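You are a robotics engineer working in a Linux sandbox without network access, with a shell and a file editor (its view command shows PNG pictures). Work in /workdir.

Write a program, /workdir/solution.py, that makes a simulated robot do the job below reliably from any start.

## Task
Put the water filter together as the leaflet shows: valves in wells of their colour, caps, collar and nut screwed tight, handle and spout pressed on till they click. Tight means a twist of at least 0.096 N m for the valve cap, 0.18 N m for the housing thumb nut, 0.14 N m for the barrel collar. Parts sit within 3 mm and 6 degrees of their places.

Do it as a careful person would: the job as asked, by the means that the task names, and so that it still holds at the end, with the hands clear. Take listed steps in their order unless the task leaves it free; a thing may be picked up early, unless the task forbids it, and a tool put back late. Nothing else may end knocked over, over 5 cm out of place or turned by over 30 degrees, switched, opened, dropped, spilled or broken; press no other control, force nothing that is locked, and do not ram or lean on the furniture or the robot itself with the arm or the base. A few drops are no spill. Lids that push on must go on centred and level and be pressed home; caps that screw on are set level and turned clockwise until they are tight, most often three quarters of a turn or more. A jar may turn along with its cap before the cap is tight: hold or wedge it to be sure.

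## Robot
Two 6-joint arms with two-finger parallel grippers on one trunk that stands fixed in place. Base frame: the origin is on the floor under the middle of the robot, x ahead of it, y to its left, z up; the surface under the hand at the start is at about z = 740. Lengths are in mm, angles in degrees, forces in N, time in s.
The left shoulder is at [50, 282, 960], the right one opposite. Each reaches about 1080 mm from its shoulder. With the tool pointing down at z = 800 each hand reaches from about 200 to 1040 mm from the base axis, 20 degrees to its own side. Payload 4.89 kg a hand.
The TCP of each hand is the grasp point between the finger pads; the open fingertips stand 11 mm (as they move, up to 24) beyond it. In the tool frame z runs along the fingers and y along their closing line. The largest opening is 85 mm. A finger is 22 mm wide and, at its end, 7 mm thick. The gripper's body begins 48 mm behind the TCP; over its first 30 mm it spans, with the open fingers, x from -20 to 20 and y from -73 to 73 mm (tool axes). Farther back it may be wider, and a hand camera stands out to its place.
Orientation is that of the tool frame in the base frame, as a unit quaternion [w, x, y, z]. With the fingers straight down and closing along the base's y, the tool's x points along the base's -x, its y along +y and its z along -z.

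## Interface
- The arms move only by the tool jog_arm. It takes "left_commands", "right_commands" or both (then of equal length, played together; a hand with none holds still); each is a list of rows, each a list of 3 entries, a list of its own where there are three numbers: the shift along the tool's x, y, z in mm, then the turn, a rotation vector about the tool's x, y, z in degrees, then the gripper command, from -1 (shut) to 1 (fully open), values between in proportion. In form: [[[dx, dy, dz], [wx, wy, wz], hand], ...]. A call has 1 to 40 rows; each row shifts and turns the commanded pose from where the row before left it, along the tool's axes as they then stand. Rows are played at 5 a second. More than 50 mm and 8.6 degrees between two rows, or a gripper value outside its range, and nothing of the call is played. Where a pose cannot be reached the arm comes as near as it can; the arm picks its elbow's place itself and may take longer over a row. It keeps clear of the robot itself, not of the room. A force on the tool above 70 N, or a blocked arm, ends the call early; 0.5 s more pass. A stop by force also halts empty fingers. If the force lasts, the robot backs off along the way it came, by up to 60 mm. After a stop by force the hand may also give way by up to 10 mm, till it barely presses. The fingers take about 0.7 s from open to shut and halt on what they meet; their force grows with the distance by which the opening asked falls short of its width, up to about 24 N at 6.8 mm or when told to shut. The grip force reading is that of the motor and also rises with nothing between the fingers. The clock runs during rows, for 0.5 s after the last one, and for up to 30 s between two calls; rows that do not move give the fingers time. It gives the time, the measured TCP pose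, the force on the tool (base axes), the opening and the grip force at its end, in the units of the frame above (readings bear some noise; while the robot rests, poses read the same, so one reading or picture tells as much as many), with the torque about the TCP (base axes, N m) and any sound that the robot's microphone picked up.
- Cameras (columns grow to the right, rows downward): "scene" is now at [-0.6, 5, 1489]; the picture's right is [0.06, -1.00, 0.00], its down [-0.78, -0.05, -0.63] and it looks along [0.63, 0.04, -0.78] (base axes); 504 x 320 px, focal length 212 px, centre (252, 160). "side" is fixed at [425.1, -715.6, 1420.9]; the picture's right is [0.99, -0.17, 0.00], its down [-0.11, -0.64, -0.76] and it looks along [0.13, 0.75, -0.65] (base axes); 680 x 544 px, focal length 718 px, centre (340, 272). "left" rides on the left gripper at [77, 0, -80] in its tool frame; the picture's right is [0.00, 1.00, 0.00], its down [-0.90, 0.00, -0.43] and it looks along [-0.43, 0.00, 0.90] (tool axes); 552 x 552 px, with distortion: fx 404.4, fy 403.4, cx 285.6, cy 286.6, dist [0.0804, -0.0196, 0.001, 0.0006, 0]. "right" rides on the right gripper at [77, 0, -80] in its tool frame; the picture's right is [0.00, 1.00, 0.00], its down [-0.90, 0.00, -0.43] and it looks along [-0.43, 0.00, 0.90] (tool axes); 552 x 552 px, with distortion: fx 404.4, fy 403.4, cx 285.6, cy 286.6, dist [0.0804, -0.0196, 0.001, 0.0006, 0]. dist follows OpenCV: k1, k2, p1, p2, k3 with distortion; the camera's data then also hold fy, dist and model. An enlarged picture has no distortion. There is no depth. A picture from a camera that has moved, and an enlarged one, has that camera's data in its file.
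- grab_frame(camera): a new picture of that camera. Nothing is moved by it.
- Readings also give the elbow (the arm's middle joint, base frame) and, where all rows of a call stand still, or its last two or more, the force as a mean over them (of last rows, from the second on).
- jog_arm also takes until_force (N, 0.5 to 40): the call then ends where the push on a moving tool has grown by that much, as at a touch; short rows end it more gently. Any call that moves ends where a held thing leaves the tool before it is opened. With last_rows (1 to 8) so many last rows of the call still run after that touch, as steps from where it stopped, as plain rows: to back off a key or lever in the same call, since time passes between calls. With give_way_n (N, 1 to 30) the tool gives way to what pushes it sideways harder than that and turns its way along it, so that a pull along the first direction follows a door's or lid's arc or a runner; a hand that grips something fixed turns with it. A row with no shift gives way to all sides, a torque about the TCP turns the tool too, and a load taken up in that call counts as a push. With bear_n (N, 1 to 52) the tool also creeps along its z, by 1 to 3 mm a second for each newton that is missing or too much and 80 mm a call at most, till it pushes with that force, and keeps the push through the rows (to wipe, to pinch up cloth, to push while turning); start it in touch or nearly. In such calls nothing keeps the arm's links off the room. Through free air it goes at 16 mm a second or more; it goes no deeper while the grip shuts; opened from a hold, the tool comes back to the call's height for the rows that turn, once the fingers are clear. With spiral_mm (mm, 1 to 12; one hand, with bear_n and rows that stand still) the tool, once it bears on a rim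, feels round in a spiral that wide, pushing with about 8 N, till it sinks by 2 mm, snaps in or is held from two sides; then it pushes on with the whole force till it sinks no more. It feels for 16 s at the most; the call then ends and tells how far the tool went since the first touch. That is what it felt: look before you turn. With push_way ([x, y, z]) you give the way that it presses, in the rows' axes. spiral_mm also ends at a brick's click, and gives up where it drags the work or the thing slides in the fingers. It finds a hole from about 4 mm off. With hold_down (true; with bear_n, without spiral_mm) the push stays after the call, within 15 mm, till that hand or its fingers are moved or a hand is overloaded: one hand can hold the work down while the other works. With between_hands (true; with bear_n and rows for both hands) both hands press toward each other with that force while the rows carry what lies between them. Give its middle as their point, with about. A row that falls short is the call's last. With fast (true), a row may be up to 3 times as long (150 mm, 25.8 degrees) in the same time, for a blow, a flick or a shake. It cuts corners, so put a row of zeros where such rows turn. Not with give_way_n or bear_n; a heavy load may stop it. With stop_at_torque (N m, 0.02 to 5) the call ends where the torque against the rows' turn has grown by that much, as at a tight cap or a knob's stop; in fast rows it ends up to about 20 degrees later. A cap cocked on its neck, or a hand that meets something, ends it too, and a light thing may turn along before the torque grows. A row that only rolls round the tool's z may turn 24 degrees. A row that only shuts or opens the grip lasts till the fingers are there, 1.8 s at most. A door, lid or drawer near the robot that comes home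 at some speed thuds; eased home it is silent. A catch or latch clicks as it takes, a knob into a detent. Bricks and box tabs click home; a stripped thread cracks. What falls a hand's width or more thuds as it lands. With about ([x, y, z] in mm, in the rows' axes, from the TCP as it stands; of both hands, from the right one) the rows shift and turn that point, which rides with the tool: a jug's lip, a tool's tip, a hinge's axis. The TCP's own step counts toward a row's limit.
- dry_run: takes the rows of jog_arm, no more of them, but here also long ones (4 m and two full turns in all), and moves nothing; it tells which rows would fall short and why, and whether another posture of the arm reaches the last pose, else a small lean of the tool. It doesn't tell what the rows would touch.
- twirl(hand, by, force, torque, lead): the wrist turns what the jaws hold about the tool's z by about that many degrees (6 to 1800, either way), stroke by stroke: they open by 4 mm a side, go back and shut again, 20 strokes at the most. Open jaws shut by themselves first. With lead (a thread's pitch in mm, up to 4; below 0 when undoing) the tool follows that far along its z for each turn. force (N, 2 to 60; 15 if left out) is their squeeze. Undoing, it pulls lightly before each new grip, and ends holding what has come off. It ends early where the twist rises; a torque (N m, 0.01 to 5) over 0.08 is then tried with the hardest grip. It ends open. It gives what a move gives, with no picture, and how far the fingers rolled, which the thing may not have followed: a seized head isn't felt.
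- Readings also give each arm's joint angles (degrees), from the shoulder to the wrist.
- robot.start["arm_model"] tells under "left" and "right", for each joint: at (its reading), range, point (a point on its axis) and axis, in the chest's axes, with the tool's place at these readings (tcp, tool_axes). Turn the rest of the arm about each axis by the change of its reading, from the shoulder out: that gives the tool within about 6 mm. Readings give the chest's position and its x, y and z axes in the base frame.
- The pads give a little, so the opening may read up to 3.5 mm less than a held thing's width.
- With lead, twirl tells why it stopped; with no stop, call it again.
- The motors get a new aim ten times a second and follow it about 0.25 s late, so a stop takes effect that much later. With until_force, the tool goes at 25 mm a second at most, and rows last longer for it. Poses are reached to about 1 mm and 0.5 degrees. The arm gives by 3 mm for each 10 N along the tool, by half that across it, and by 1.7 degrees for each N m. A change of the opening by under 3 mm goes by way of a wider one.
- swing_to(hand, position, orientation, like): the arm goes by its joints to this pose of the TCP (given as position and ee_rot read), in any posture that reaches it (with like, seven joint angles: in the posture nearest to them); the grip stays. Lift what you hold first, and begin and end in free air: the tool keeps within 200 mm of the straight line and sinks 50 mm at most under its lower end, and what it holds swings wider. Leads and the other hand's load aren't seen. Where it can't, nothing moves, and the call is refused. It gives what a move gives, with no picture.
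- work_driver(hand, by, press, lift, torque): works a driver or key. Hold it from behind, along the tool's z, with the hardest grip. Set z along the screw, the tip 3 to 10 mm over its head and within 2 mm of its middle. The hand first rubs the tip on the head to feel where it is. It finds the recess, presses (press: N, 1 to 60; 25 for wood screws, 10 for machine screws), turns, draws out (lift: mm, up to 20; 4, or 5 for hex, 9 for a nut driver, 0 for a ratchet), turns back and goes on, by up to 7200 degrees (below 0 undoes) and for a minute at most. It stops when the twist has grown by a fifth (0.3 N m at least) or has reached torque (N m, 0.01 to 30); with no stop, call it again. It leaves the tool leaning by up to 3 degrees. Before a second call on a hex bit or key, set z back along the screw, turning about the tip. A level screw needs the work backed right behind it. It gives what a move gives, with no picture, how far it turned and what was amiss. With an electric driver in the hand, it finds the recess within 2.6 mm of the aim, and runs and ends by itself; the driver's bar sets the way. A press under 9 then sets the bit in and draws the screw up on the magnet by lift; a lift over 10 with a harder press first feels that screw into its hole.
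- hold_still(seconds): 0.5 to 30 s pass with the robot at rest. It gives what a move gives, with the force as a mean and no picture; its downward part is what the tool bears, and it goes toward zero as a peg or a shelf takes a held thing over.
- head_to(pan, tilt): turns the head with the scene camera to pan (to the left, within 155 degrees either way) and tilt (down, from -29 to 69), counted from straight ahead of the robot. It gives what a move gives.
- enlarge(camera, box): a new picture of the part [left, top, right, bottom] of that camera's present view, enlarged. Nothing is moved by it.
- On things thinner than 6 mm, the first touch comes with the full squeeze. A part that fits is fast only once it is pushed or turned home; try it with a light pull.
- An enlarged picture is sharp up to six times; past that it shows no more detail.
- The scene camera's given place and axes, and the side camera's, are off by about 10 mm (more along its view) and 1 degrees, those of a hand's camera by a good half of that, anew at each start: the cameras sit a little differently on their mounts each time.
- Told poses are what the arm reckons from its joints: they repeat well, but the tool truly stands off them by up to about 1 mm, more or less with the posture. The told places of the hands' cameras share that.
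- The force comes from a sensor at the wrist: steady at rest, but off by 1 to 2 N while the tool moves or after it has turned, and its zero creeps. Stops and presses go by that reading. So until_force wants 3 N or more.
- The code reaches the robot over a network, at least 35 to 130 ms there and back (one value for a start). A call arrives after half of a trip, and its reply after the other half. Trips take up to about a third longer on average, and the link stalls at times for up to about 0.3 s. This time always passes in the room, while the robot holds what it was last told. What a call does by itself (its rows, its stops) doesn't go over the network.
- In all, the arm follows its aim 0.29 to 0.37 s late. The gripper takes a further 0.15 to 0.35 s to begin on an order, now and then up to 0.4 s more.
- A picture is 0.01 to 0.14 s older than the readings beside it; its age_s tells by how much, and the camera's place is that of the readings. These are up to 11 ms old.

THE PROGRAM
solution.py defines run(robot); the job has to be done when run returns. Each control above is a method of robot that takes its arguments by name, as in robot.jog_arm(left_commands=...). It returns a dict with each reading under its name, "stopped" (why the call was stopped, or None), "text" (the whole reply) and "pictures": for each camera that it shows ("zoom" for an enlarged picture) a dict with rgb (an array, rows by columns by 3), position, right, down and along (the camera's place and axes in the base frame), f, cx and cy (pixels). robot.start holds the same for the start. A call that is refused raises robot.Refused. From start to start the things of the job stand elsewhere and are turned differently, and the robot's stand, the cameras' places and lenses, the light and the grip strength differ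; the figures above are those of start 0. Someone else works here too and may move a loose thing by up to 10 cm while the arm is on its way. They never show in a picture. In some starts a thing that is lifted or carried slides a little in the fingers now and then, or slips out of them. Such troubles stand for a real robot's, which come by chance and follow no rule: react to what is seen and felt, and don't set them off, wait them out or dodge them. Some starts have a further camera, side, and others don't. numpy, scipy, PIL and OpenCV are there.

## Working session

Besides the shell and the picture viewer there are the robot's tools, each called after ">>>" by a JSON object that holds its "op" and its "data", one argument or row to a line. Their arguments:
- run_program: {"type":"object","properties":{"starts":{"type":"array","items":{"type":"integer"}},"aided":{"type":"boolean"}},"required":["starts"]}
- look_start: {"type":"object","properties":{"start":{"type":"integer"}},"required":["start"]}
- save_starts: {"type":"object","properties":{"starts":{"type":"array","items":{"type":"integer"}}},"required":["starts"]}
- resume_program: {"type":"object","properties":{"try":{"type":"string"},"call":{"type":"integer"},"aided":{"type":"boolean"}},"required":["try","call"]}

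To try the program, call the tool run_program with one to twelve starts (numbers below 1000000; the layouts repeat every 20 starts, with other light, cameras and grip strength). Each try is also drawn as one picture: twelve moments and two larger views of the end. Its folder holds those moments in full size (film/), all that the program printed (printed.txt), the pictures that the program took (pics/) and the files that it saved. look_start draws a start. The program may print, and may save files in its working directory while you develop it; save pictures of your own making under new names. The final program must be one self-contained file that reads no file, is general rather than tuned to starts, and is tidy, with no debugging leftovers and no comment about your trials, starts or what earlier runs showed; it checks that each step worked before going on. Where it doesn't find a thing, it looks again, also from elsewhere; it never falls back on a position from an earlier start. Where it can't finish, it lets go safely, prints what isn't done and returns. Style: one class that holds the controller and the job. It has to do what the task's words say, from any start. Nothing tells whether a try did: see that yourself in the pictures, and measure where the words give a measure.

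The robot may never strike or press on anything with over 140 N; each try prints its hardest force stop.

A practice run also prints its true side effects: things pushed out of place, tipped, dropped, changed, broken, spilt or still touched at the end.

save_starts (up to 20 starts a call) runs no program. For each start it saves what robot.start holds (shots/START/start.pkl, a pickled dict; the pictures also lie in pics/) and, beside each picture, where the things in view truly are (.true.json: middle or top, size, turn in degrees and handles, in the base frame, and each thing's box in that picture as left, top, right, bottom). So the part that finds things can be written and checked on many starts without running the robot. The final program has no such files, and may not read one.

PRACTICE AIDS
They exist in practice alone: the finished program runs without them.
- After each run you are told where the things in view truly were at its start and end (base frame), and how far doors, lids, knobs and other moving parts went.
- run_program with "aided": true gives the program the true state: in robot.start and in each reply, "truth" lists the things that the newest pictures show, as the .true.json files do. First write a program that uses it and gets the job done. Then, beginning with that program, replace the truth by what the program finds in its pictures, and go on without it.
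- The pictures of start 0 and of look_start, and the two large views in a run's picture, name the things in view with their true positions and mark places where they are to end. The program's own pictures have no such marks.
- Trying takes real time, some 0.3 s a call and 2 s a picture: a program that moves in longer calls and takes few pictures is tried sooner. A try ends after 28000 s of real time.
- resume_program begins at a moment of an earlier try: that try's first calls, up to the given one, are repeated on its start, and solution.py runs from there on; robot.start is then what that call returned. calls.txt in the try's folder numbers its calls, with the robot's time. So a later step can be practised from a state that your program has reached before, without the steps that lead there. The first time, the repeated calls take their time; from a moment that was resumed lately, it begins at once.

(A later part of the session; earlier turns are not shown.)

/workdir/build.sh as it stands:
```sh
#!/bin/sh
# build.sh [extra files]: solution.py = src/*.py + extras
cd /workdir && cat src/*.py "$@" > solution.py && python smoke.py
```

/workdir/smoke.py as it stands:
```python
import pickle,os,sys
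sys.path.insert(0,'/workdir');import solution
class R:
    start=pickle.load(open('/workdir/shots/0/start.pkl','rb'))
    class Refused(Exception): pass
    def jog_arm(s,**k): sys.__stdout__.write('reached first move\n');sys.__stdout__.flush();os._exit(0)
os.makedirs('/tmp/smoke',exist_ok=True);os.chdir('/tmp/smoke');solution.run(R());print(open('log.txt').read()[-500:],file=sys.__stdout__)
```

```bash
cd /workdir && sed -n 371,730p src/e_job.py; cat z_dev.py
```

```text
                    and np.linalg.norm(turn_of(tried[:3, :3].T @ grasp[:3, :3])) < 28)
        for hand in ARMS:
            if self.clears(hand, grasp, margins):
                effort = max(gap(grasp[:3, 3], ARMS[hand]), gap(site, ARMS[hand])) / 100
                yield Bag(cost=cost + effort + abs(wrist_turn(hand, grasp)) / 300, hand=hand, thing=thing, pose=pose,
                          grasp=grasp, width=width, opening=min(width + slack, 85.0))

    def ready_plans(self, one, thing):
        """Plans to take a standing part so that it can go straight to its site."""
        kind, margins, site = one.kind, self.margins(without=thing), self.site(one, 230)[:3, 3]
        for grasp in top_grasps(kind, thing.pose) if tilt_of(thing.pose) < 12 else []:
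            askew = 10 * abs((inverse(grasp) @ thing.pose)[1, 0]) * len(kind.shape.tubes)
            cost = self.crowding(grasp, kind.width + 16, margins) + 180 - tilt_of(grasp) + askew
            yield from (plan for plan in self.plan(one, thing, thing.pose, grasp, kind.width, 16, cost, margins)
                        if reaches(plan.hand, tool(site, easy_yaw(plan.hand, site))))

    def moving_plans(self, one, thing):
        """Plans to take a part in any way, to carry it to where there is room and if possible to stand it up."""
        kind, margins = one.kind, self.margins(without=thing)
        for pose, axes, width, places, costs in any_grasps(kind, thing.pose):
            turn = frame(axes=axes)
            held = inverse(turn) @ pose
            costs = costs + (tilt_of(tool((0, 0, 0), 0, resting_pitch(kind, held)) @ held) / 5
                             + (180 - tilt_of(axes)) / 30 + 6 * abs(axes[2, 1]))
            way = places[:, None] + np.outer((0, 20, 60) if abs(axes[2, 1]) > 0.1 else [0], way_out(turn))
            for slack, risk in ((16, 0), (8, 4)):
                total = costs + risk + self.crowding(turn, width + slack, margins, way).max(1)
                grasp = frame(places[total.argmin()], axes)
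                yield from self.plan(one, thing, pose, grasp, width, slack, total.min(), margins)

    def pick(self, plan):
        """Takes hold of a part, after a look from high up and one from close by."""
        hand, thing, grasp = plan.hand, plan.thing, plan.grasp
        kind, out = KINDS[thing.name], way_out(plan.grasp)
        depth = extent(kind, plan.pose)[1] - carry(grasp, lattice((-11, 11), [0], [tips(plan.width)]))[:, 2].min()
        above = frame((depth + 25) * out) @ grasp
        self.opening[hand] = 85.0
        self.travel(hand, at_height(above, max(HIGH, above[2, 3])))
        self.check_scene(self.see(hand))
        self.things = [rest for rest in self.things if rest is not thing]
        self.tried.append(grasp)
        self.opening[hand] = plan.opening
        self.move(hand, above)
        view = self.see(hand, carry(plan.pose, bulk(kind, margin=10)))
        found = refine_part([view], kind, plan.pose, (3, 3, 0, 0, 0, 3))
        if found.match < 0.25:
            raise Mishap(f"the {thing.name} is no longer where it was")
        grasp = frame((*found.x[:2], 0)) @ grasp
        self.move(hand, frame((depth + 10) * out) @ grasp, grasp, stride=5, until_force=10)
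        self.grip(hand, 0)
        if not -6 < self.width(hand) - plan.width < 4 or self.width(hand) < 2:
            raise Mishap(f"the fingers did not get hold of the {thing.name}")
        self.held[hand] = Bag(name=thing.name, width=self.width(hand),
                              pose=squared(inverse(self.pose(hand)) @ found.pose))

    def free_spot(self, hand):
        """The tool's pose for setting the held part down where there is room to take it up again."""
        held, margins, best = self.held[hand], self.margins(), (np.inf, None)
        kind = KINDS[held.name]
        rest = tool((0, 0, 0), 0, resting_pitch(kind, held.pose))
        corners = carry(rest, lattice((-11, 11), [0], [tips(held.width) + 1]))
        rest = raised(rest, TABLE - min(extent(kind, rest @ held.pose)[0], *corners[:, 2]))
        room = CELL * cv2.distanceTransform((margins[0] == TABLE) & self.chart.usable, cv2.DIST_L2, 3)
        spots = lattice(range(330, 880, 40), spread(480, 40), [0])
        for spot, space in zip(spots, lookup(room, cells(spots), False)):
            for yaw in range(0, 360, 30) if space > kind.radius + 25 else []:
                poses = [upright(*spot, yaw) @ rest]
                if tilt_of(rest @ held.pose) > 12:
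                    poses.append(tool(spot + (0, 0, TABLE + 25), aim_of(poses[0] @ held.pose), 50))
                if all(self.clears(hand, each, margins) for each in poses):
                    shared = reaches(other(hand), tool((*spot[:2], HIGH), easy_yaw(other(hand), spot)))
                    cost = (sum(self.crowding(each, held.width + 16, margins) for each in poses)
                            + max(0, abs(wrist_turn(hand, poses[-1])) - 120) / 10 + max(0, 110 - space) / 10
                            + gap(spot, self.pose(hand)[:3, 3]) / 300 + 2 * (not shared))
                    best = min(best, (cost, poses[0]), key=lambda pair: pair[0])
        if best[1] is None:
            raise Mishap(f"there is no room to put the {held.name} down")
        return best[1]

    def set_aside(self, hand):
        """Puts the held part down on a free spot of the table, as upright as the grasp allows."""
        held, goal = self.held[hand], self.free_spot(hand)
        self.travel(hand, raised(goal, 25))
        floor = (goal @ held.pose)[2, 3] - TABLE - DECK
        self.sink(hand, floor - 6, 4, [floor, floor - 5])
        pose = on_table(KINDS[held.name], self.pose(hand) @ held.pose)
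        self.let_go(hand)
        if tilt_of(pose) < 12:
            self.things.append(Bag(name=held.name, pose=settled(KINDS[held.name], pose)))
        else:
            self.note(held.name, self.examine(held.name, pose))

    def fetch(self, one):
        """Takes a step's part, a stray one first, into a hand that reaches its site, and tells which hand."""
        for _ in range(5):
            things = [thing for thing in self.things if thing.name == one.name]
            strays = [thing for thing in things if tilt_of(thing.pose) > 12 or thing.pose[2, 3] > TABLE + DECK - 4]
            plan = ready = cheapest(plan for thing in strays or things for plan in self.ready_plans(one, thing))
            if ready.cost > DETOUR and not any(self.on_site(one, thing.pose) for thing in things):
                moving = cheapest(plan for thing in strays or things for plan in self.moving_plans(one, thing))
                plan = moving if moving.cost + DETOUR < ready.cost else ready
            if plan.cost == np.inf:
                raise Mishap(f"no {one.name} was found within reach")
            self.pick(plan)
            if plan is not ready or not self.on_site(one, plan.pose):
                self.move(plan.hand, frame(25 * way_out(plan.grasp)) @ self.pose(plan.hand), stride=10)
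            if plan is ready:
                self.tried.clear()
                return plan.hand
            self.set_aside(plan.hand)
        raise Mishap(f"the {one.name} could not be stood up")

    # ------------------------------------------------------------ fitting

    def working_yaw(self, hand, one):
        """A yaw of the hand that keeps the fingers off the site's neighbours and the camera's view clear."""
        place, along = self.site(one, 0)[:3, 3], heading(self.base)
        if one.kind.shape.tubes:
            return along - heading(DOWN @ self.held[hand].pose[:3, :3])
        offsets = {"red well": (40, 0, -30), "blue well": (220, 140)}.get(one.site, (140, -140, 40, -40))
        yaws = [along + offset for offset in offsets if abs(wrap(along + offset - easy_yaw(hand, place))) < 160]
        return yaws[0] if "well" in one.site else min(yaws, key=lambda yaw: abs(wrap(yaw)))

    def holding_at(self, hand, one, level):
        """The tool's pose that has the held part upright over its site, at a level."""
        held, place = self.held[hand].pose, self.site(one, level)[:3, 3]
        axes = tool(place, self.working_yaw(hand, one))[:3, :3]
        axes = spin(np.degrees(np.cross(axes @ held[:3, 2], (0, 0, 1)))) @ axes
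        return frame(place - axes @ held[:3, 3], axes)

    def level(self, hand):
        """Height of the held part's bottom over the deck."""
        return (self.pose(hand) @ self.held[hand].pose)[2, 3] - TABLE - DECK

    def measure_hold(self, hand, view):
        """Finds how the part sits in the fingers, in which it may have slid or tilted."""
        held, kind = self.held[hand], KINDS[self.held[hand].name]
        view = Bag(**{**vars(view), "pose": self.mount[hand], "free": view.free | bool(kind.shape.tubes)})
        shifts = lattice(spread(6, 1), [0], np.arange(-4, 18))
        tried = [slide([view], kind.shape, frame(axes=spin((0, tilt, 0))) @ held.pose, shifts, 0.8)
                 for tilt in spread(12, 3)]
        fits = [refine_part([view], kind, pose, (1.5, 1, 1.5, 0, tilt, 3 * len(kind.shape.tubes)))
                for pose, tilt in ((held.pose, 0), (held.pose, 2), (best_of(tried).pose, 2))]
        found = max(fits, key=lambda each: each.match + 0.15 * (each is fits[0]))
        if found.match < 0.25:
            raise Mishap(f"the {held.name} could not be made out in the fingers")
        held.pose = found.pose

    def offer(self, hand, one):
        """Brings the held part right over its site, measuring both in one picture."""
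        kind = one.kind
        self.travel(hand, self.holding_at(hand, one, one.top + 22) @ frame((-0.8 * kind.radius, 0, 0)))
        view = self.see(hand, np.vstack([carry(self.site(one, one.top - 8), lattice(*[(-20, 20)] * 3)),
                                         carry(self.pose(hand) @ self.held[hand].pose, bulk(kind))]))
        self.measure_hold(hand, view)
        view.free &= 1 - cv2.dilate(silhouette(view, kind.shape, view.tool @ self.held[hand].pose), np.ones((9, 9)))
        found = refine([view], assembly(self.done, one.site), self.base, (2, 2, 0, 0, 0, 0), 4)
        if found.match < 0.25:
            raise Mishap(f"the {one.site} is not where it was")
        self.base = found.pose
        self.move(hand, self.holding_at(hand, one, one.top + 8))

    def settle(self, hand, one):
        """Nudges the hand until the held part is within a hair of its site's axis."""
        for _ in range(4):
            miss = (self.site(one, self.level(hand)) - self.pose(hand) @ self.held[hand].pose)[:3, 3]
            if np.linalg.norm(miss) < 0.35:
                return
            self.jog(hand, [(0.7 * miss @ self.pose(hand)[:3, :3], (0, 0, 0))])

    def sink(self, hand, goal, force, gates):
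        """Lowers the held part toward a level, slowly at the gates, until it pushes with a force."""
        level, rows = self.level(hand), []
        down = -self.pose(hand)[2, :3]
        while level > goal + 0.05:
            stride = 1.2 if any(-2 < level - gate < 6 for gate in gates) else 4.5
            rows.append((down * min(stride, level - goal), (0, 0, 0)))
            level -= stride
        self.jog(hand, rows + [STILL], until_force=force)

    def lower(self, hand, one, goal, enough):
        """Sinks the part until it is low enough, feeling round for the mouth wherever it catches."""
        force, stalls = 5, 0
        while self.level(hand) > enough:
            before = self.level(hand)
            self.sink(hand, goal, force, [*one.gates, one.seat])
            if self.level(hand) > max(enough, before - 1.5):
                stalls += 1
                if stalls > 3:
                    raise Mishap(f"the {one.name} does not go onto the {one.site}")
                self.jog(hand, [STILL] * 2, bear_n=8, spiral_mm=1.5 + stalls)
                if self.level(hand) > max(enough, before - 3):
                    points = carry(self.pose(hand) @ self.held[hand].pose, bulk(one.kind, margin=12))
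                    self.measure_hold(hand, self.see(hand, points))
            force = 8

    def insert(self, hand, one):
        """Lowers the part to where it is let go, screwed or pressed."""
        for gate in one.gates:
            if self.level(hand) > gate - 1:
                self.lower(hand, one, gate + 3, gate + 5)
                self.settle(hand, one)
        goal = one.free_at or one.seat + (one.thread.pitch * one.thread.turns if one.thread else 0)
        self.lower(hand, one, goal - (0 if one.free_at else 2), one.top - 3 if one.snaps else goal + 1.5)

    def press(self, hand, one):
        """Pushes the held part down, harder each time, until it clicks."""
        for force in (10, 20, 30, 40):
            if any("snap" in sound or "click" in sound for sound in self.sounds):
                return
            self.sink(hand, one.seat - 2 - 0.3 * force, force, [one.seat, one.seat - 8])
        if self.level(hand) > one.seat + 1.5:
            raise Mishap(f"the {one.name} does not click home")

    def stroke_range(self, hand, one):
        """The wrist's turn at the start of a stroke, and its length; at the wells the fingers keep off the barrel."""
        if "well" not in one.site:
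            return 160, 320
        askew = (bearing_of(hand, self.pose(hand))[6] - heading(self.base) + 90) % 180 - 90
        middle = wrist_turn(hand, self.pose(hand)) - askew
        return min(middle + 44, 165), min(middle + 44, 165) - max(middle - 44, -165)

    def stroke(self, hand, one, angle, pace, torque):
        """Turns the gripped part clockwise, bearing down so that the base stays; tells whether the twist stopped it."""
        rows = [((0, 0, BEARING), (0, 0, 0)), *rolling(angle, one.thread.pitch * angle / 360, pace), STILL,
                ((0, 0, -BEARING), (0, 0, 0))]
        stopped = self.jog(hand, rows, stop_at_torque=torque)["stopped"]
        if abs(self.width(hand) - one.kind.width) > 5 or stopped and "torque" not in stopped:
            raise Mishap(f"the fingers lost the {one.name} while turning it")
        return bool(stopped)

    def wind_back(self, hand, one, start, left):
        """Rows that open the fingers and take them to a stroke's start, on a part with some degrees left to go."""
        pose, kind = self.pose(hand), one.kind
        height = self.site(one, one.seat + one.thread.pitch * max(left, 0) / 360 + kind.hold + tips(kind.width))[2, 3]
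        return [(*STILL, kind.width + 11), *rolling(wrist_turn(hand, pose) - start, pose[2, 3] - height, 23.9)]

    def screw(self, hand, one, left):
        """Runs the held part some degrees down its thread, to shortly before its end, and tightens it."""
        middle = carry(self.pose(hand) @ self.held[hand].pose, (0, 0, one.kind.hold + tips(one.kind.width)))
        self.held[hand] = None
        self.grip(hand, one.kind.width + 11)
        self.move(hand, tool(middle, bearing_of(hand, self.pose(hand))[6]))
        start, span = self.stroke_range(hand, one)
        for _ in range(40):
            if left < 50:
                break
            self.jog(hand, self.wind_back(hand, one, start, left) + [(*STILL, 0)])
            self.stroke(hand, one, min(span, left - 40), 23.9, 0.3 + span / 1000)
            left -= start - wrist_turn(hand, self.pose(hand))
        self.tighten(hand, one, start, span)

    def tighten(self, hand, one, start, span):
        """Turns slowly until the twist has twice in a row been more than that of tight."""
        tight = 0
        for count in range(14):
            back = 7 * (count % 4)
            loose = self.jog(hand, self.wind_back(hand, one, start - back, 0) + [STILL] * 2)[f"{hand}_ft_torque"][2]
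            shut = self.jog(hand, [(*STILL, 0), STILL, STILL])[f"{hand}_ft_torque"][2]
            torque = one.thread.tight + (0.1 if count < 6 else 0.05) - np.clip(shut - loose, -0.2, 0.05)
            tight = tight + 1 if self.stroke(hand, one, min(span - back, 40 if tight else 75), 2.5, torque) else 0
            if tight == 2:
                return self.nip_up(hand, one, loose + one.thread.tight + 0.06)
        raise Mishap(f"the {one.name} does not get tight")

    def nip_up(self, hand, one, torque):
        """Turns on by a few degrees until a twist is read at rest, since a stop rolls the wrist back a little."""
        for angle in (4, 2, 2, 2):
            self.stroke(hand, one, angle, 1.5, 1.0)
            if self.now[f"{hand}_ft_torque"][2] > torque:
                return

    def inspect(self, hand, one):
        """Looks whether a step's part has stayed in its seat, and where the base now is."""
        view = self.see(hand)
        found = refine([view], assembly(self.done + [one]), self.base, (3, 3, 0, 0, 0, 2), 6)
        if found.match > 0.3:
            self.base = found.pose
        found = refine([view], assembly(self.done + [one], one), self.base, (0.3, 0.3, 2, 0, 0, 0))
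        if found.match < 0.22 or not -4.5 < found.x[2] < 3:
            raise Mishap(f"the {one.name} was not seen in its seat")

    def install(self, one):
        """Does a step of the leaflet; a part that is already on its site is taken on from there."""
        there = [thing for thing in self.things if thing.name == one.name and self.on_site(one, thing.pose)]
        above = there[0].pose[2, 3] - self.site(one, one.seat)[2, 3] if there else np.inf
        if above < 2 and not (one.thread or one.snaps):
            self.things = [thing for thing in self.things if thing is not there[0]]
            return
        hand = self.fetch(one)
        if not self.on_site(one, self.pose(hand) @ self.held[hand].pose):
            above = np.inf
            self.offer(hand, one)
            self.sounds.clear()
        self.insert(hand, one)
        if one.thread:
            self.screw(hand, one, 360 * min(one.thread.turns, (above - 0.5) / one.thread.pitch))
        if one.snaps:
            self.press(hand, one)
        self.let_go(hand)
        self.inspect(hand, one)

    # ------------------------------------------------------------ the whole

    def back_out(self, one):
        """Raises the hands after a mishap; a part that is well onto its site, or may be fast on it, is left there."""
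        caught = one.top + 5 if one.thread or one.snaps else one.gates[0] - 3
        for hand in ARMS:
            pose, held = self.pose(hand), self.held[hand]
            with suppress(Mishap):
                if held and not (self.on_site(one, pose @ held.pose) and self.level(hand) < caught):
                    self.move(hand, at_height(pose, max(pose[2, 3], HIGH + 40)), stride=15)
                elif held or pose[2, 3] < HIGH - 5:
                    self.let_go(hand)
            if not self.held[hand]:
                self.opening[hand] = 85.0

    def persist(self, one):
        """Tries a step until it has worked, with a new look at the table, from elsewhere, after each mishap."""
        for attempt, shift in enumerate(SHIFTS):
            try:
                if attempt:
                    self.back_out(one)
                if attempt or self.chart is None:
                    self.survey(one, shift)
                self.install(one)
                return True
            except Mishap as mishap:
                print(f"{one.name}: {mishap}")
        return False

    def clear_hands(self, one):
        """Puts down what a hand still holds and takes both hands away from the work."""
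        try:
            self.back_out(one)
            for hand in ARMS:
                if self.held[hand]:
                    self.set_aside(hand)
            for hand in ARMS:
                self.park(hand)
        except Mishap as mishap:
            print(f"The hands could not be cleared: {mishap}")

    def work(self):
        for one in STEPS:
            self.sounds.clear()
            if not self.persist(one):
                print("Not done:", ", ".join(f"{rest.name} on the {rest.site}" for rest in STEPS[len(self.done):]))
                break
            self.done.append(one)
        self.clear_hands(one)


def run(robot):
    FilterJob(robot).work()


# ================= dev only
import pickle, traceback, time as _t, inspect as _ins, sys as _sys
np.set_printoptions(precision=2,suppress=True,linewidth=200)
LOG=_sys.stdout
def log(*a): print(*a,file=LOG,flush=True)
def _who(n=2): return _sys._getframe(n).f_code.co_name
def ptxt(p): return f"{p[:3,3].round(1)} tilt {tilt_of(p):.0f} aim {aim_of(p):.0f} head {heading(p):.0f}"
def _wrapfit(fn):
    def f(*a,**k):
        r=fn(*a,**k);who=_who()
        if who in('pick','offer','inspect','check_scene','examine'): log('  fit',who,r.x,'m %.2f sh %.2f'%(r.match,r.share))
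        return r
    return f
refine=_wrapfit(refine);refine_part=_wrapfit(refine_part)
class Dev(FilterJob):
    n=0;c=0;one=STEPS[0]
    def call(s,name,**k):
        r=super().call(name,**k);s.c+=1
        if name in('jog_arm','twirl','swing_to'):
            h=k.get('hand') or [x for x in ARMS if x+'_commands' in k][0]
            st=[f.function for f in _ins.stack(0)[1:6] if f.function not in('jog','install','work','run','call')][:3]
            extra=[l for l in r['text'].split('\n') if not l.startswith(('left','right','chest','head','time','truth'))]
            p=np.array(r[h+'_position']);p=p if s.base is None or not any(x in st for x in('insert','screw','press','offer','stroke','lower','settle')) else carry(inverse(s.base),p)
            log(f"#{s.c} {r['time_s']}",h[0],'<'.join(st),len(k.get(h+'_commands',[])),p,('L'+str(carry(inverse(s.site(s.one,0)),(s.pose(h)@s.held[h].pose)[:3,3]).round(1)) if s.held[h] else ''),'F',r[h+'_force'],'T',r[h+'_ft_torque'],'w',r[h+'_gripper_width'],r[h+'_grip_force'],'j6',r[h+'_joint angles'][-1],' | '.join(extra)[:200])
        return r
    def see(s,h,points=None):
        v=super().see(h,points);return s.keep(v,h,_who())
    def keep(s,v,h,who):
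        pickle.dump(dict(rgb=v.rgb.round().astype(np.uint8),f=v.f,centre=v.centre,free=v.free.copy(),tool=v.tool,pose=v.pose,hand=h,wood=s.wood.get(h),width=s.width(h),base=s.base,done=len(s.done),
            held=s.held[h] and vars(s.held[h]).copy(),things=[vars(t).copy() for t in s.things],truth=s.now.get('truth')),open(f'{s.n:03}_{who}.pkl','wb'));log('  pic',s.n,who);s.n+=1
        return v
    def calibrate(s,h):
        m=s.mount[h];super().calibrate(h);d=inverse(m)@s.mount[h];log('mount',h,d[:3,3],turn_of(d[:3,:3]),'base',s.base[:3,3],heading(s.base))
    def save(s,name):
        pickle.dump(dict(mount=s.mount,wood=s.wood,base=s.base,chart=s.chart,things=s.things,done=len(s.done),held=s.held,opening=s.opening,lens=s.lens,c=s.c),open(name,'wb'))
    def survey(s,*a,**k):
        log('--- survey');t=_t.process_time()
        try: super().survey(*a,**k)
        except Mishap as e: log('MISHAP',e);raise
        log('stock',[(t.name,t.pose[:3,3].round(),round(tilt_of(t.pose))) for t in s.things],'missing',s.missing(),'cpu %.0f'%(_t.process_time()-t));s.save(f'state{s.c}.pkl')
    def examine(s,name,pose):
        log('examine',name,ptxt(pose));r=super().examine(name,pose);log('examined',r.match>.4,ptxt(r.pose) if r.match else '','m %.2f'%r.match);return r
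    def look_on_site(s,one):
        n=len(s.things);super().look_on_site(one);log('on site?',ptxt(s.things[-1].pose) if len(s.things)>n else 'no')
    def pick(s,plan):
        log('plan',plan.hand,plan.thing.name,ptxt(plan.thing.pose),'cost %.1f'%plan.cost,'open %.0f'%plan.opening,'lean %.0f'%(180-tilt_of(plan.grasp)),'w',plan.width);return super().pick(plan)
    def measure_hold(s,h,view):
        a=s.held[h].pose;super().measure_hold(h,view);b=s.held[h].pose;log('  hold',b[:3,3]-a[:3,3],turn_of(b[:3,:3]@a[:3,:3].T))
    def persist(s,one):
        s.one=one;log('=====',one.name,one.site);r=super().persist(one);s.save(f'state{s.c}.pkl');return r
    def install(s,one,*a,**k):
        try: return super().install(one,*a,**k)
        except Mishap as e: log('MISHAP',e);raise
def run(robot):
    global LOG
    LOG=open('log.txt','w')
    job=JOB(robot)
    try: job.work()
    except Exception: print(traceback.format_exc()[-450:]);log(traceback.format_exc())
    print('done',len(job.done),job.now['time_s'])
JOB=Dev
```

```bash
cd /workdir && ./build.sh z_dev.py && awk 'length>120{print FILENAME": "FNR}' src/*.py
```

```text
reached first move
src/c_hand.py: 92
```

>>> {"op": "run_program", "data": {
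  "starts": [206,207,208,209,211,212,213,214,215,216,217,218]
}}

```text
start 206: the program ran to its end; ended at 926 s after 424 calls; force stops 0; side effects: none; picture: runs/019_start206/film.png
truly, at the start (base frame, mm): filter base middle [591.0, 81.0, 801.0], turned -65.0 degrees; red valve middle [370.0, 243.0, 751.0], turned 79.0 degrees; blue valve middle [366.0, 188.0, 751.0], turned -17.0 degrees; seal middle [439.0, 3.0, 760.0], turned -90.0 degrees; seal middle [440.0, -67.0, 760.0], turned -90.0 degrees; carbon core middle [419.0, 161.0, 775.0], turned -21.0 degrees; ceramic element middle [358.0, 54.0, 775.0], turned -11.0 degrees; filter housing middle [527.0, -303.0, 782.0], turned 96.0 degrees; piston middle [568.0, 308.0, 806.0], turned -59.0 degrees; valve cap middle [630.0, 389.0, 753.0], turned -86.0 degrees; valve cap middle [568.0, 431.0, 753.0], turned 74.0 degrees; housing thumb nut middle [374.0, -185.0, 747.0], turned 89.0 degrees; barrel collar middle [481.0, 477.0, 748.0], turned 41.0 degrees; pump handle middle [608.0, 528.0, 756.0], turned -178.0 degrees; spout middle [349.0, -66.0, 771.0], turned -22.0 degrees; seal rest middle [439.0, -32.0, 753.0], turned -90.0 degrees
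truly, at the end (base frame, mm): filter base middle [588.0, 82.0, 801.0], turned -65.0 degrees; red valve middle [541.0, 184.0, 777.0], turned 63.0 degrees; blue valve middle [591.0, 75.0, 777.0], turned 78.0 degrees; seal middle [618.0, 17.0, 843.0], turned -91.0 degrees; seal middle [617.0, 17.0, 768.0], turned -72.0 degrees; carbon core middle [617.0, 17.0, 806.0], turned -27.0 degrees; ceramic element middle [617.0, 17.0, 806.0], turned -9.0 degrees; filter housing middle [617.0, 17.0, 808.0], turned 65.0 degrees; piston middle [565.0, 130.0, 822.0], turned -85.0 degrees; valve cap middle [591.0, 75.0, 780.0], turned -22.0 degrees; valve cap middle [541.0, 184.0, 780.0], turned 28.0 degrees; housing thumb nut middle [618.0, 17.0, 857.0], turned 68.0 degrees; barrel collar middle [566.0, 130.0, 840.0], turned -18.0 degrees; pump handle middle [565.0, 130.0, 881.0], turned 56.0 degrees; spout middle [649.0, -53.0, 801.0], turned -66.0 degrees; piston stand middle [568.0, 308.0, 752.0], turned -59.0 degrees
done 14 926.3

start 207: the program ran to its end; ended at 869 s after 406 calls; force stops 0; side effects: none; picture: runs/019_start207/film.png
truly, at the start (base frame, mm): filter base middle [431.0, 70.0, 801.0], turned -91.0 degrees; red valve middle [257.0, 105.0, 751.0], turned 161.0 degrees; blue valve middle [467.0, 352.0, 751.0], turned -151.0 degrees; seal middle [329.0, -46.0, 760.0], turned -85.0 degrees; seal middle [336.0, -115.0, 760.0], turned -85.0 degrees; carbon core middle [503.0, 195.0, 775.0], turned -23.0 degrees; ceramic element middle [498.0, -166.0, 775.0], turned 161.0 degrees; filter housing middle [578.0, -2.0, 782.0], turned 13.0 degrees; piston middle [505.0, 275.0, 806.0], turned -96.0 degrees; valve cap middle [364.0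, 382.0, 753.0], turned -10.0 degrees; valve cap middle [408.0, 269.0, 753.0], turned -110.0 degrees; housing thumb nut middle [250.0, -182.0, 747.0], turned -68.0 degrees; barrel collar middle [315.0, 296.0, 748.0], turned -81.0 degrees; pump handle middle [605.0, 310.0, 756.0], turned 98.0 degrees; spout middle [328.0, 139.0, 771.0], turned 110.0 degrees; leaflet middle [728.0, 2.0, 873.0], turned -89.0 degrees
truly, at the end (base frame, mm): filter base middle [431.0, 70.0, 801.0], turned -91.0 degrees; red valve middle [433.0, 183.0, 777.0], turned 150.0 degrees; blue valve middle [430.0, 63.0, 777.0], turned -2.0 degrees; seal middle [429.0, -1.0, 768.0], turned 13.0 degrees; seal middle [429.0, -1.0, 843.0], turned -69.0 degrees; carbon core middle [429.0, -1.0, 806.0], turned 65.0 degrees; ceramic element middle [429.0, -1.0, 806.0], turned -163.0 degrees; filter housing middle [429.0, -1.0, 808.0], turned 26.0 degrees; piston middle [432.0, 123.0, 822.0], turned -47.0 degrees; valve cap middle [431.0, 63.0, 780.0], turned 99.0 degrees; valve cap middle [433.0, 183.0, 780.0], turned -141.0 degrees; housing thumb nut middle [429.0, -1.0, 857.0], turned -100.0 degrees; barrel collar middle [432.0, 123.0, 840.0], turned -28.0 degrees; pump handle middle [432.0, 123.0, 881.0], turned 106.0 degrees; spout middle [428.0, -78.0, 801.0], turned -91.0 degrees; piston stand middle [505.0, 275.0, 752.0], turned -96.0 degrees
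done 14 868.6

start 208: the program ran to its end; ended at 883 s after 421 calls; force stops 0; side effects: none; picture: runs/019_start208/film.png
truly, at the start (base frame, mm): filter base middle [658.0, 64.0, 801.0], turned -97.0 degrees; red valve middle [811.0, 349.0, 751.0], turned -58.0 degrees; blue valve middle [843.0, 296.0, 751.0], turned 11.0 degrees; seal middle [541.0, -39.0, 760.0], turned -90.0 degrees; seal middle [541.0, -109.0, 760.0], turned -90.0 degrees; carbon core middle [661.0, -131.0, 775.0], turned 98.0 degrees; ceramic element middle [527.0, -266.0, 775.0], turned 169.0 degrees; filter housing middle [716.0, -285.0, 782.0], turned -175.0 degrees; piston middle [644.0, 292.0, 806.0], turned -82.0 degrees; valve cap middle [442.0, 249.0, 753.0], turned -22.0 degrees; valve cap middle [482.0, 133.0, 753.0], turned -167.0 degrees; housing thumb nut middle [748.0, -58.0, 747.0], turned 84.0 degrees; barrel collar middle [567.0, 397.0, 748.0], turned -10.0 degrees; pump handle middle [501.0, 308.0, 756.0], turned 179.0 degrees; spout middle [762.0, 213.0, 771.0], turned 172.0 degrees; piston stand middle [644.0, 292.0, 752.0], turned -82.0 degrees
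truly, at the end (base frame, mm): filter base middle [658.0, 64.0, 801.0], turned -97.0 degrees; red valve middle [671.0, 176.0, 777.0], turned -115.0 degrees; blue valve middle [657.0, 57.0, 777.0], turned 155.0 degrees; seal middle [649.0, -7.0, 768.0], turned -91.0 degrees; seal middle [649.0, -7.0, 843.0], turned -70.0 degrees; carbon core middle [649.0, -7.0, 806.0], turned 130.0 degrees; ceramic element middle [649.0, -8.0, 806.0], turned -151.0 degrees; filter housing middle [649.0, -7.0, 808.0], turned -138.0 degrees; piston middle [664.0, 116.0, 822.0], turned -39.0 degrees; valve cap middle [671.0, 176.0, 780.0], turned -70.0 degrees; valve cap middle [657.0, 57.0, 780.0], turned -24.0 degrees; housing thumb nut middle [649.0, -7.0, 857.0], turned 58.0 degrees; barrel collar middle [664.0, 116.0, 840.0], turned 27.0 degrees; pump handle middle [664.0, 116.0, 881.0], turned -139.0 degrees; spout middle [640.0, -83.0, 801.0], turned -96.0 degrees
done 14 882.5

start 209: the program ran to its end; ended at 892 s after 416 calls; force stops 0; side effects: none; picture: runs/019_start209/film.png
truly, at the start (base frame, mm): filter base middle [514.0, -44.0, 801.0], turned -92.0 degrees; red valve middle [415.0, 92.0, 751.0], turned -47.0 degrees; blue valve middle [633.0, -250.0, 751.0], turned -159.0 degrees; seal middle [356.0, -160.0, 760.0], turned -67.0 degrees; seal middle [383.0, -224.0, 760.0], turned -67.0 degrees; carbon core middle [438.0, -90.0, 775.0], turned -26.0 degrees; ceramic element middle [629.0, -175.0, 775.0], turned -157.0 degrees; filter housing middle [653.0, 6.0, 782.0], turned 163.0 degrees; piston middle [448.0, 225.0, 806.0], turned -92.0 degrees; valve cap middle [363.0, 48.0, 753.0], turned 17.0 degrees; valve cap middle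 [432.0, 142.0, 753.0], turned 105.0 degrees; housing thumb nut middle [478.0, -298.0, 747.0], turned 165.0 degrees; barrel collar middle [363.0, 298.0, 748.0], turned 176.0 degrees; pump handle middle [619.0, -83.0, 756.0], turned -169.0 degrees; spout middle [353.0, 118.0, 771.0], turned 180.0 degrees; piston stand middle [448.0, 225.0, 752.0], turned -92.0 degrees
truly, at the end (base frame, mm): filter base middle [512.0, -46.0, 801.0], turned -92.0 degrees; red valve middle [517.0, 67.0, 777.0], turned -40.0 degrees; blue valve middle [512.0, -53.0, 777.0], turned -92.0 degrees; seal middle [510.0, -117.0, 843.0], turned -41.0 degrees; seal middle [510.0, -117.0, 768.0], turned 7.0 degrees; carbon core middle [509.0, -117.0, 806.0], turned -7.0 degrees; ceramic element middle [510.0, -117.0, 806.0], turned -120.0 degrees; filter housing middle [510.0, -117.0, 808.0], turned -134.0 degrees; piston middle [515.0, 7.0, 822.0], turned -34.0 degrees; valve cap middle [512.0, -53.0, 780.0], turned 85.0 degrees; valve cap middle [516.0, 67.0, 780.0], turned 23.0 degrees; housing thumb nut middle [510.0, -117.0, 857.0], turned 170.0 degrees; barrel collar middle [514.0, 7.0, 840.0], turned -136.0 degrees; pump handle middle [515.0, 7.0, 881.0], turned 59.0 degrees; spout middle [507.0, -193.0, 801.0], turned -92.0 degrees; piston stand middle [448.0, 225.0, 752.0], turned -92.0 degrees
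done 14 891.7

start 211: the program ran to its end; ended at 915 s after 412 calls; force stops 0; side effects: none; picture: runs/019_start211/film.png
truly, at the start (base frame, mm): filter base middle [702.0, 62.0, 801.0], turned 120.0 degrees; red valve middle [740.0, 397.0, 751.0], turned 154.0 degrees; blue valve middle [691.0, -126.0, 751.0], turned -162.0 degrees; seal middle [525.0, -79.0, 760.0], turned -109.0 degrees; seal middle [502.0, -145.0, 760.0], turned -109.0 degrees; carbon core middle [777.0, -264.0, 775.0], turned 0.0 degrees; ceramic element middle [675.0, -323.0, 775.0], turned 7.0 degrees; filter housing middle [651.0, -204.0, 782.0], turned 18.0 degrees; piston middle [656.0, 290.0, 806.0], turned -81.0 degrees; valve cap middle [535.0, 139.0, 753.0], turned 97.0 degrees; valve cap middle [501.0, 208.0, 753.0], turned 60.0 degrees; housing thumb nut middle [728.0, -220.0, 747.0], turned -26.0 degrees; barrel collar middle [743.0, 285.0, 748.0], turned -6.0 degrees; pump handle middle [460.0, 143.0, 756.0], turned 29.0 degrees; spout middle [560.0, 351.0, 771.0], turned 57.0 degrees; seal rest middle [514.0, -112.0, 753.0], turned -109.0 degrees
truly, at the end (base frame, mm): filter base middle [701.0, 62.0, 801.0], turned 120.0 degrees; red valve middle [758.0, -36.0, 777.0], turned -96.0 degrees; blue valve middle [698.0, 68.0, 777.0], turned 150.0 degrees; seal middle [666.0, 124.0, 768.0], turned -50.0 degrees; seal middle [667.0, 124.0, 843.0], turned -96.0 degrees; carbon core middle [666.0, 123.0, 806.0], turned -20.0 degrees; ceramic element middle [666.0, 124.0, 806.0], turned -15.0 degrees; filter housing middle [666.0, 124.0, 808.0], turned -17.0 degrees; piston middle [727.0, 16.0, 822.0], turned -101.0 degrees; valve cap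 middle [698.0, 68.0, 780.0], turned 97.0 degrees; valve cap middle [757.0, -36.0, 780.0], turned 180.0 degrees; housing thumb nut middle [666.0, 123.0, 857.0], turned -105.0 degrees; barrel collar middle [728.0, 16.0, 840.0], turned -26.0 degrees; pump handle middle [727.0, 16.0, 881.0], turned 29.0 degrees; spout middle [628.0, 190.0, 801.0], turned 119.0 degrees
done 14 914.7

start 212: the program ran to its end; ended at 880 s after 403 calls; force stops 0; side effects: none; picture: runs/019_start212/film.png
truly, at the start (base frame, mm): filter base middle [530.0, 37.0, 801.0], turned -92.0 degrees; red valve middle [629.0, -58.0, 751.0], turned 174.0 degrees; blue valve middle [381.0, 128.0, 751.0], turned 53.0 degrees; seal middle [432.0, -87.0, 760.0], turned -97.0 degrees; seal middle [423.0, -156.0, 760.0], turned -97.0 degrees; carbon core middle [639.0, 150.0, 775.0], turned -24.0 degrees; ceramic element middle [588.0, -158.0, 775.0], turned -97.0 degrees; filter housing middle [715.0, 145.0, 782.0], turned -149.0 degrees; piston middle [720.0, 230.0, 806.0], turned -92.0 degrees; valve cap middle [542.0, 319.0, 753.0], turned 141.0 degrees; valve cap middle [519.0, 458.0, 753.0], turned -40.0 degrees; housing thumb nut middle [442.0, -261.0, 747.0], turned 149.0 degrees; barrel collar middle [726.0, 353.0, 748.0], turned -151.0 degrees; pump handle middle [417.0, 467.0, 756.0], turned 179.0 degrees; spout middle [348.0, -98.0, 771.0], turned 179.0 degrees; seal rest middle [427.0, -122.0, 753.0], turned -97.0 degrees
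truly, at the end (base frame, mm): filter base middle [529.0, 37.0, 801.0], turned -92.0 degrees; red valve middle [533.0, 150.0, 777.0], turned 102.0 degrees; blue valve middle [529.0, 30.0, 777.0], turned -159.0 degrees; seal middle [527.0, -33.0, 843.0], turned -93.0 degrees; seal middle [528.0, -34.0, 768.0], turned -98.0 degrees; carbon core middle [527.0, -34.0, 806.0], turned 32.0 degrees; ceramic element middle [527.0, -34.0, 806.0], turned -61.0 degrees; filter housing middle [527.0, -33.0, 808.0], turned -66.0 degrees; piston middle [531.0, 91.0, 822.0], turned -44.0 degrees; valve cap middle [533.0, 150.0, 780.0], turned 85.0 degrees; valve cap middle [529.0, 30.0, 780.0], turned 68.0 degrees; housing thumb nut middle [527.0, -34.0, 857.0], turned 148.0 degrees; barrel collar middle [531.0, 90.0, 840.0], turned -112.0 degrees; pump handle middle [531.0, 91.0, 881.0], turned 128.0 degrees; spout middle [524.0, -110.0, 801.0], turned -92.0 degrees
done 14 880.3

start 213: the program ran to its end; ended at 893 s after 418 calls; force stops 0; side effects: none; picture: runs/019_start213/film.png
truly, at the start (base frame, mm): filter base middle [487.0, -108.0, 801.0], turned -99.0 degrees; red valve middle [513.0, 88.0, 751.0], turned 164.0 degrees; blue valve middle [606.0, -18.0, 751.0], turned -80.0 degrees; seal middle [346.0, -186.0, 760.0], turned -101.0 degrees; seal middle [332.0, -255.0, 760.0], turned -101.0 degrees; carbon core middle [524.0, -302.0, 775.0], turned -103.0 degrees; ceramic element middle [600.0, -279.0, 775.0], turned -150.0 degrees; filter housing middle [445.0, -360.0, 782.0], turned 153.0 degrees; piston middle [611.0, 156.0, 806.0], turned -101.0 degrees; valve cap middle [651.0, -7.0, 753.0], turned -8.0 degrees; valve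 cap middle [340.0, 223.0, 753.0], turned 64.0 degrees; housing thumb nut middle [585.0, -422.0, 747.0], turned 99.0 degrees; barrel collar middle [439.0, 144.0, 748.0], turned 179.0 degrees; pump handle middle [332.0, -6.0, 756.0], turned 109.0 degrees; spout middle [308.0, 72.0, 771.0], turned 22.0 degrees; piston stand middle [611.0, 156.0, 752.0], turned -101.0 degrees
truly, at the end (base frame, mm): filter base middle [486.0, -108.0, 801.0], turned -99.0 degrees; red valve middle [503.0, 4.0, 777.0], turned 175.0 degrees; blue valve middle [486.0, -115.0, 777.0], turned 31.0 degrees; seal middle [476.0, -178.0, 768.0], turned -97.0 degrees; seal middle [476.0, -179.0, 843.0], turned -75.0 degrees; carbon core middle [476.0, -179.0, 806.0], turned -61.0 degrees; ceramic element middle [476.0, -179.0, 806.0], turned -111.0 degrees; filter housing middle [476.0, -179.0, 808.0], turned -160.0 degrees; piston middle [494.0, -56.0, 822.0], turned -49.0 degrees; valve cap middle [503.0, 3.0, 780.0], turned -87.0 degrees; valve cap middle [485.0, -115.0, 780.0], turned 116.0 degrees; housing thumb nut middle [476.0, -179.0, 857.0], turned 106.0 degrees; barrel collar middle [494.0, -56.0, 840.0], turned -120.0 degrees; pump handle middle [494.0, -56.0, 881.0], turned 90.0 degrees; spout middle [464.0, -254.0, 801.0], turned -99.0 degrees; seal rest middle [339.0, -221.0, 753.0], turned -101.0 degrees
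done 14 893.1

start 214: the program ran to its end; ended at 900 s after 427 calls; force stops 0; side effects: none; picture: runs/019_start214/film.png
truly, at the start (base frame, mm): filter base middle [521.0, -88.0, 801.0], turned 115.0 degrees; red valve middle [434.0, 218.0, 751.0], turned 87.0 degrees; blue valve middle [354.0, 151.0, 751.0], turned 55.0 degrees; seal middle [375.0, -184.0, 760.0], turned -95.0 degrees; seal middle [369.0, -253.0, 760.0], turned -95.0 degrees; carbon core middle [311.0, -92.0, 775.0], turned 168.0 degrees; ceramic element middle [549.0, -321.0, 775.0], turned 175.0 degrees; filter housing middle [462.0, -355.0, 782.0], turned -69.0 degrees; piston middle [561.0, 150.0, 806.0], turned -113.0 degrees; valve cap middle [511.0, 350.0, 753.0], turned -25.0 degrees; valve cap middle [677.0, 116.0, 753.0], turned -118.0 degrees; housing thumb nut middle [390.0, -366.0, 747.0], turned 11.0 degrees; barrel collar middle [627.0, 249.0, 748.0], turned 24.0 degrees; pump handle middle [466.0, 131.0, 756.0], turned 71.0 degrees; spout middle [306.0, 181.0, 771.0], turned -74.0 degrees; leaflet middle [752.0, -142.0, 873.0], turned -88.0 degrees
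truly, at the end (base frame, mm): filter base middle [521.0, -88.0, 801.0], turned 115.0 degrees; red valve middle [568.0, -190.0, 777.0], turned -168.0 degrees; blue valve middle [518.0, -81.0, 777.0], turned 29.0 degrees; seal middle [491.0, -23.0, 768.0], turned -172.0 degrees; seal middle [491.0, -23.0, 843.0], turned -136.0 degrees; ceramic element middle [491.0, -23.0, 806.0], turned 147.0 degrees; filter housing middle [491.0, -23.0, 808.0], turned -90.0 degrees; piston middle [543.0, -137.0, 822.0], turned -129.0 degrees; valve cap middle [518.0, -81.0, 780.0], turned -61.0 degrees; valve cap middle [568.0, -190.0, 780.0], turned 47.0 degrees; housing thumb nut middle [491.0, -23.0, 857.0], turned -57.0 degrees; barrel collar middle [543.0, -136.0, 840.0], turned -2.0 degrees; pump handle middle [543.0, -137.0, 881.0], turned 6.0 degrees; spout middle [459.0, 47.0, 801.0], turned 114.0 degrees; seal rest middle [372.0, -219.0, 753.0], turned -95.0 degrees
done 14 899.5

start 215: the program ran to its end; ended at 931 s after 450 calls; force stops 0; side effects: none; picture: runs/019_start215/film.png
truly, at the start (base frame, mm): filter base middle [607.0, -25.0, 801.0], turned -90.0 degrees; red valve middle [414.0, 83.0, 751.0], turned 125.0 degrees; blue valve middle [490.0, -54.0, 751.0], turned 56.0 degrees; seal middle [466.0, -111.0, 760.0], turned -88.0 degrees; seal middle [469.0, -181.0, 760.0], turned -88.0 degrees; carbon core middle [598.0, 165.0, 775.0], turned -33.0 degrees; ceramic element middle [700.0, -100.0, 775.0], turned -96.0 degrees; filter housing middle [552.0, -250.0, 782.0], turned -76.0 degrees; piston middle [667.0, 218.0, 806.0], turned -73.0 degrees; valve cap middle [703.0, 67.0, 753.0], turned 129.0 degrees; valve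 cap middle [467.0, 227.0, 753.0], turned -151.0 degrees; housing thumb nut middle [659.0, -236.0, 747.0], turned 100.0 degrees; barrel collar middle [490.0, 162.0, 748.0], turned -171.0 degrees; pump handle middle [485.0, 82.0, 756.0], turned -179.0 degrees; spout middle [415.0, -294.0, 771.0], turned -7.0 degrees; piston stand middle [667.0, 218.0, 752.0], turned -73.0 degrees
truly, at the end (base frame, mm): filter base middle [606.0, -25.0, 801.0], turned -90.0 degrees; red valve middle [608.0, 88.0, 777.0], turned 104.0 degrees; blue valve middle [606.0, -33.0, 777.0], turned 96.0 degrees; seal middle [606.0, -96.0, 768.0], turned -100.0 degrees; seal middle [606.0, -96.0, 843.0], turned -53.0 degrees; carbon core middle [606.0, -96.0, 806.0], turned 26.0 degrees; ceramic element middle [606.0, -95.0, 806.0], turned -60.0 degrees; filter housing middle [605.0, -97.0, 808.0], turned -30.0 degrees; piston middle [606.0, 28.0, 822.0], turned -14.0 degrees; valve cap middle [607.0, 88.0, 780.0], turned 98.0 degrees; valve cap middle [606.0, -32.0, 780.0], turned 19.0 degrees; housing thumb nut middle [606.0, -96.0, 857.0], turned 130.0 degrees; barrel collar middle [607.0, 28.0, 840.0], turned -72.0 degrees; pump handle middle [606.0, 28.0, 881.0], turned -89.0 degrees; spout middle [605.0, -173.0, 801.0], turned -91.0 degrees
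ceramic element: the ceramic element is no longer where it was
done 14 931.1

start 216: the program ran to its end; ended at 862 s after 418 calls; force stops 0; side effects: none; picture: runs/019_start216/film.png
truly, at the start (base frame, mm): filter base middle [509.0, 89.0, 801.0], turned -91.0 degrees; red valve middle [355.0, 398.0, 751.0], turned 67.0 degrees; blue valve middle [300.0, -107.0, 751.0], turned -37.0 degrees; seal middle [393.0, 14.0, 760.0], turned -74.0 degrees; seal middle [411.0, -54.0, 760.0], turned -74.0 degrees; carbon core middle [583.0, -68.0, 775.0], turned 142.0 degrees; ceramic element middle [374.0, -171.0, 775.0], turned 15.0 degrees; filter housing middle [265.0, -47.0, 782.0], turned -107.0 degrees; piston middle [621.0, 359.0, 806.0], turned -73.0 degrees; valve cap middle [488.0, 440.0, 753.0], turned 99.0 degrees; valve cap middle [413.0, 300.0, 753.0], turned 48.0 degrees; housing thumb nut middle [303.0, 65.0, 747.0], turned 1.0 degrees; barrel collar middle [413.0, 506.0, 748.0], turned -76.0 degrees; pump handle middle [351.0, 286.0, 756.0], turned -90.0 degrees; spout middle [541.0, 301.0, 771.0], turned 14.0 degrees; piston stand middle [621.0, 359.0, 752.0], turned -73.0 degrees
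truly, at the end (base frame, mm): filter base middle [508.0, 89.0, 801.0], turned -92.0 degrees; red valve middle [511.0, 202.0, 777.0], turned -5.0 degrees; blue valve middle [508.0, 82.0, 777.0], turned 150.0 degrees; seal middle [506.0, 18.0, 843.0], turned 9.0 degrees; seal middle [506.0, 19.0, 768.0], turned 13.0 degrees; carbon core middle [506.0, 18.0, 806.0], turned 170.0 degrees; ceramic element middle [506.0, 18.0, 806.0], turned 41.0 degrees; filter housing middle [507.0, 19.0, 808.0], turned -14.0 degrees; piston middle [510.0, 142.0, 822.0], turned -37.0 degrees; valve cap middle [508.0, 82.0, 780.0], turned -152.0 degrees; valve cap middle [511.0, 202.0, 780.0], turned -4.0 degrees; housing thumb nut middle [506.0, 18.0, 857.0], turned 47.0 degrees; barrel collar middle [510.0, 142.0, 840.0], turned -68.0 degrees; pump handle middle [510.0, 142.0, 881.0], turned -43.0 degrees; spout middle [504.0, -58.0, 801.0], turned -92.0 degrees; piston stand middle [621.0, 359.0, 752.0], turned -73.0 degrees
done 14 861.7

start 217: the program ran to its end; ended at 981 s after 466 calls; force stops 0; side effects: none; picture: runs/019_start217/film.png
truly, at the start (base frame, mm): filter base middle [585.0, -8.0, 801.0], turned -92.0 degrees; red valve middle [699.0, 345.0, 751.0], turned 163.0 degrees; blue valve middle [442.0, 79.0, 751.0], turned -108.0 degrees; seal middle [486.0, -142.0, 760.0], turned -88.0 degrees; seal middle [489.0, -212.0, 760.0], turned -88.0 degrees; carbon core middle [405.0, -257.0, 775.0], turned 95.0 degrees; ceramic element middle [675.0, -27.0, 775.0], turned 91.0 degrees; filter housing middle [609.0, -226.0, 782.0], turned 44.0 degrees; piston middle [759.0, 205.0, 806.0], turned -87.0 degrees; valve cap middle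 [629.0, 299.0, 753.0], turned -55.0 degrees; valve cap middle [674.0, 166.0, 753.0], turned 98.0 degrees; housing thumb nut middle [626.0, -312.0, 747.0], turned 14.0 degrees; barrel collar middle [552.0, 234.0, 748.0], turned -155.0 degrees; pump handle middle [465.0, 167.0, 756.0], turned -70.0 degrees; spout middle [725.0, -201.0, 771.0], turned 132.0 degrees; seal rest middle [487.0, -177.0, 753.0], turned -88.0 degrees
truly, at the end (base frame, mm): filter base middle [584.0, -8.0, 801.0], turned -92.0 degrees; red valve middle [589.0, 105.0, 777.0], turned 100.0 degrees; blue valve middle [584.0, -15.0, 777.0], turned 19.0 degrees; seal middle [581.0, -78.0, 843.0], turned -66.0 degrees; seal middle [582.0, -79.0, 768.0], turned -90.0 degrees; carbon core middle [581.0, -79.0, 806.0], turned 143.0 degrees; ceramic element middle [581.0, -79.0, 806.0], turned 117.0 degrees; filter housing middle [581.0, -78.0, 808.0], turned 76.0 degrees; piston middle [586.0, 45.0, 822.0], turned -31.0 degrees; valve cap middle [589.0, 105.0, 780.0], turned -108.0 degrees; valve cap middle [584.0, -15.0, 780.0], turned -125.0 degrees; housing thumb nut middle [581.0, -79.0, 857.0], turned 13.0 degrees; barrel collar middle [586.0, 45.0, 840.0], turned -97.0 degrees; pump handle middle [586.0, 45.0, 881.0], turned -2.0 degrees; spout middle [578.0, -155.0, 801.0], turned -93.0 degrees
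blue valve: the blue valve slipped out of the fingers
done 14 980.6

start 218: the program ran to its end; ended at 865 s after 419 calls; force stops 0; side effects: none; picture: runs/019_start218/film.png
truly, at the start (base frame, mm): filter base middle [572.0, 10.0, 801.0], turned -88.0 degrees; red valve middle [343.0, 294.0, 751.0], turned 30.0 degrees; blue valve middle [650.0, 109.0, 751.0], turned -132.0 degrees; seal middle [408.0, -136.0, 760.0], turned -83.0 degrees; seal middle [416.0, -205.0, 760.0], turned -83.0 degrees; carbon core middle [484.0, -72.0, 775.0], turned -3.0 degrees; ceramic element middle [665.0, -135.0, 775.0], turned 77.0 degrees; filter housing middle [521.0, -290.0, 782.0], turned 37.0 degrees; piston middle [670.0, 187.0, 806.0], turned -74.0 degrees; valve cap middle [448.0, 142.0, 753.0], turned -10.0 degrees; valve cap middle [620.0, 265.0, 753.0], turned 82.0 degrees; housing thumb nut middle [606.0, -344.0, 747.0], turned 105.0 degrees; barrel collar middle [539.0, 237.0, 748.0], turned -76.0 degrees; pump handle middle [708.0, 0.0, 756.0], turned -127.0 degrees; spout middle [351.0, -43.0, 771.0], turned 139.0 degrees; piston stand middle [670.0, 187.0, 752.0], turned -74.0 degrees
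truly, at the end (base frame, mm): filter base middle [572.0, 9.0, 801.0], turned -88.0 degrees; red valve middle [568.0, 123.0, 777.0], turned -18.0 degrees; blue valve middle [572.0, 3.0, 777.0], turned -30.0 degrees; seal middle [574.0, -62.0, 768.0], turned 170.0 degrees; seal middle [574.0, -62.0, 843.0], turned -158.0 degrees; carbon core middle [574.0, -61.0, 806.0], turned -74.0 degrees; ceramic element middle [574.0, -61.0, 806.0], turned 18.0 degrees; filter housing middle [573.0, -61.0, 808.0], turned -18.0 degrees; piston middle [570.0, 62.0, 822.0], turned -112.0 degrees; valve cap middle [572.0, 2.0, 780.0], turned 143.0 degrees; valve cap middle [568.0, 122.0, 780.0], turned 33.0 degrees; housing thumb nut middle [574.0, -62.0, 857.0], turned 18.0 degrees; barrel collar middle [570.0, 62.0, 840.0], turned -114.0 degrees; pump handle middle [570.0, 62.0, 881.0], turned -156.0 degrees; spout middle [576.0, -138.0, 801.0], turned -89.0 degrees
done 14 865.0
```

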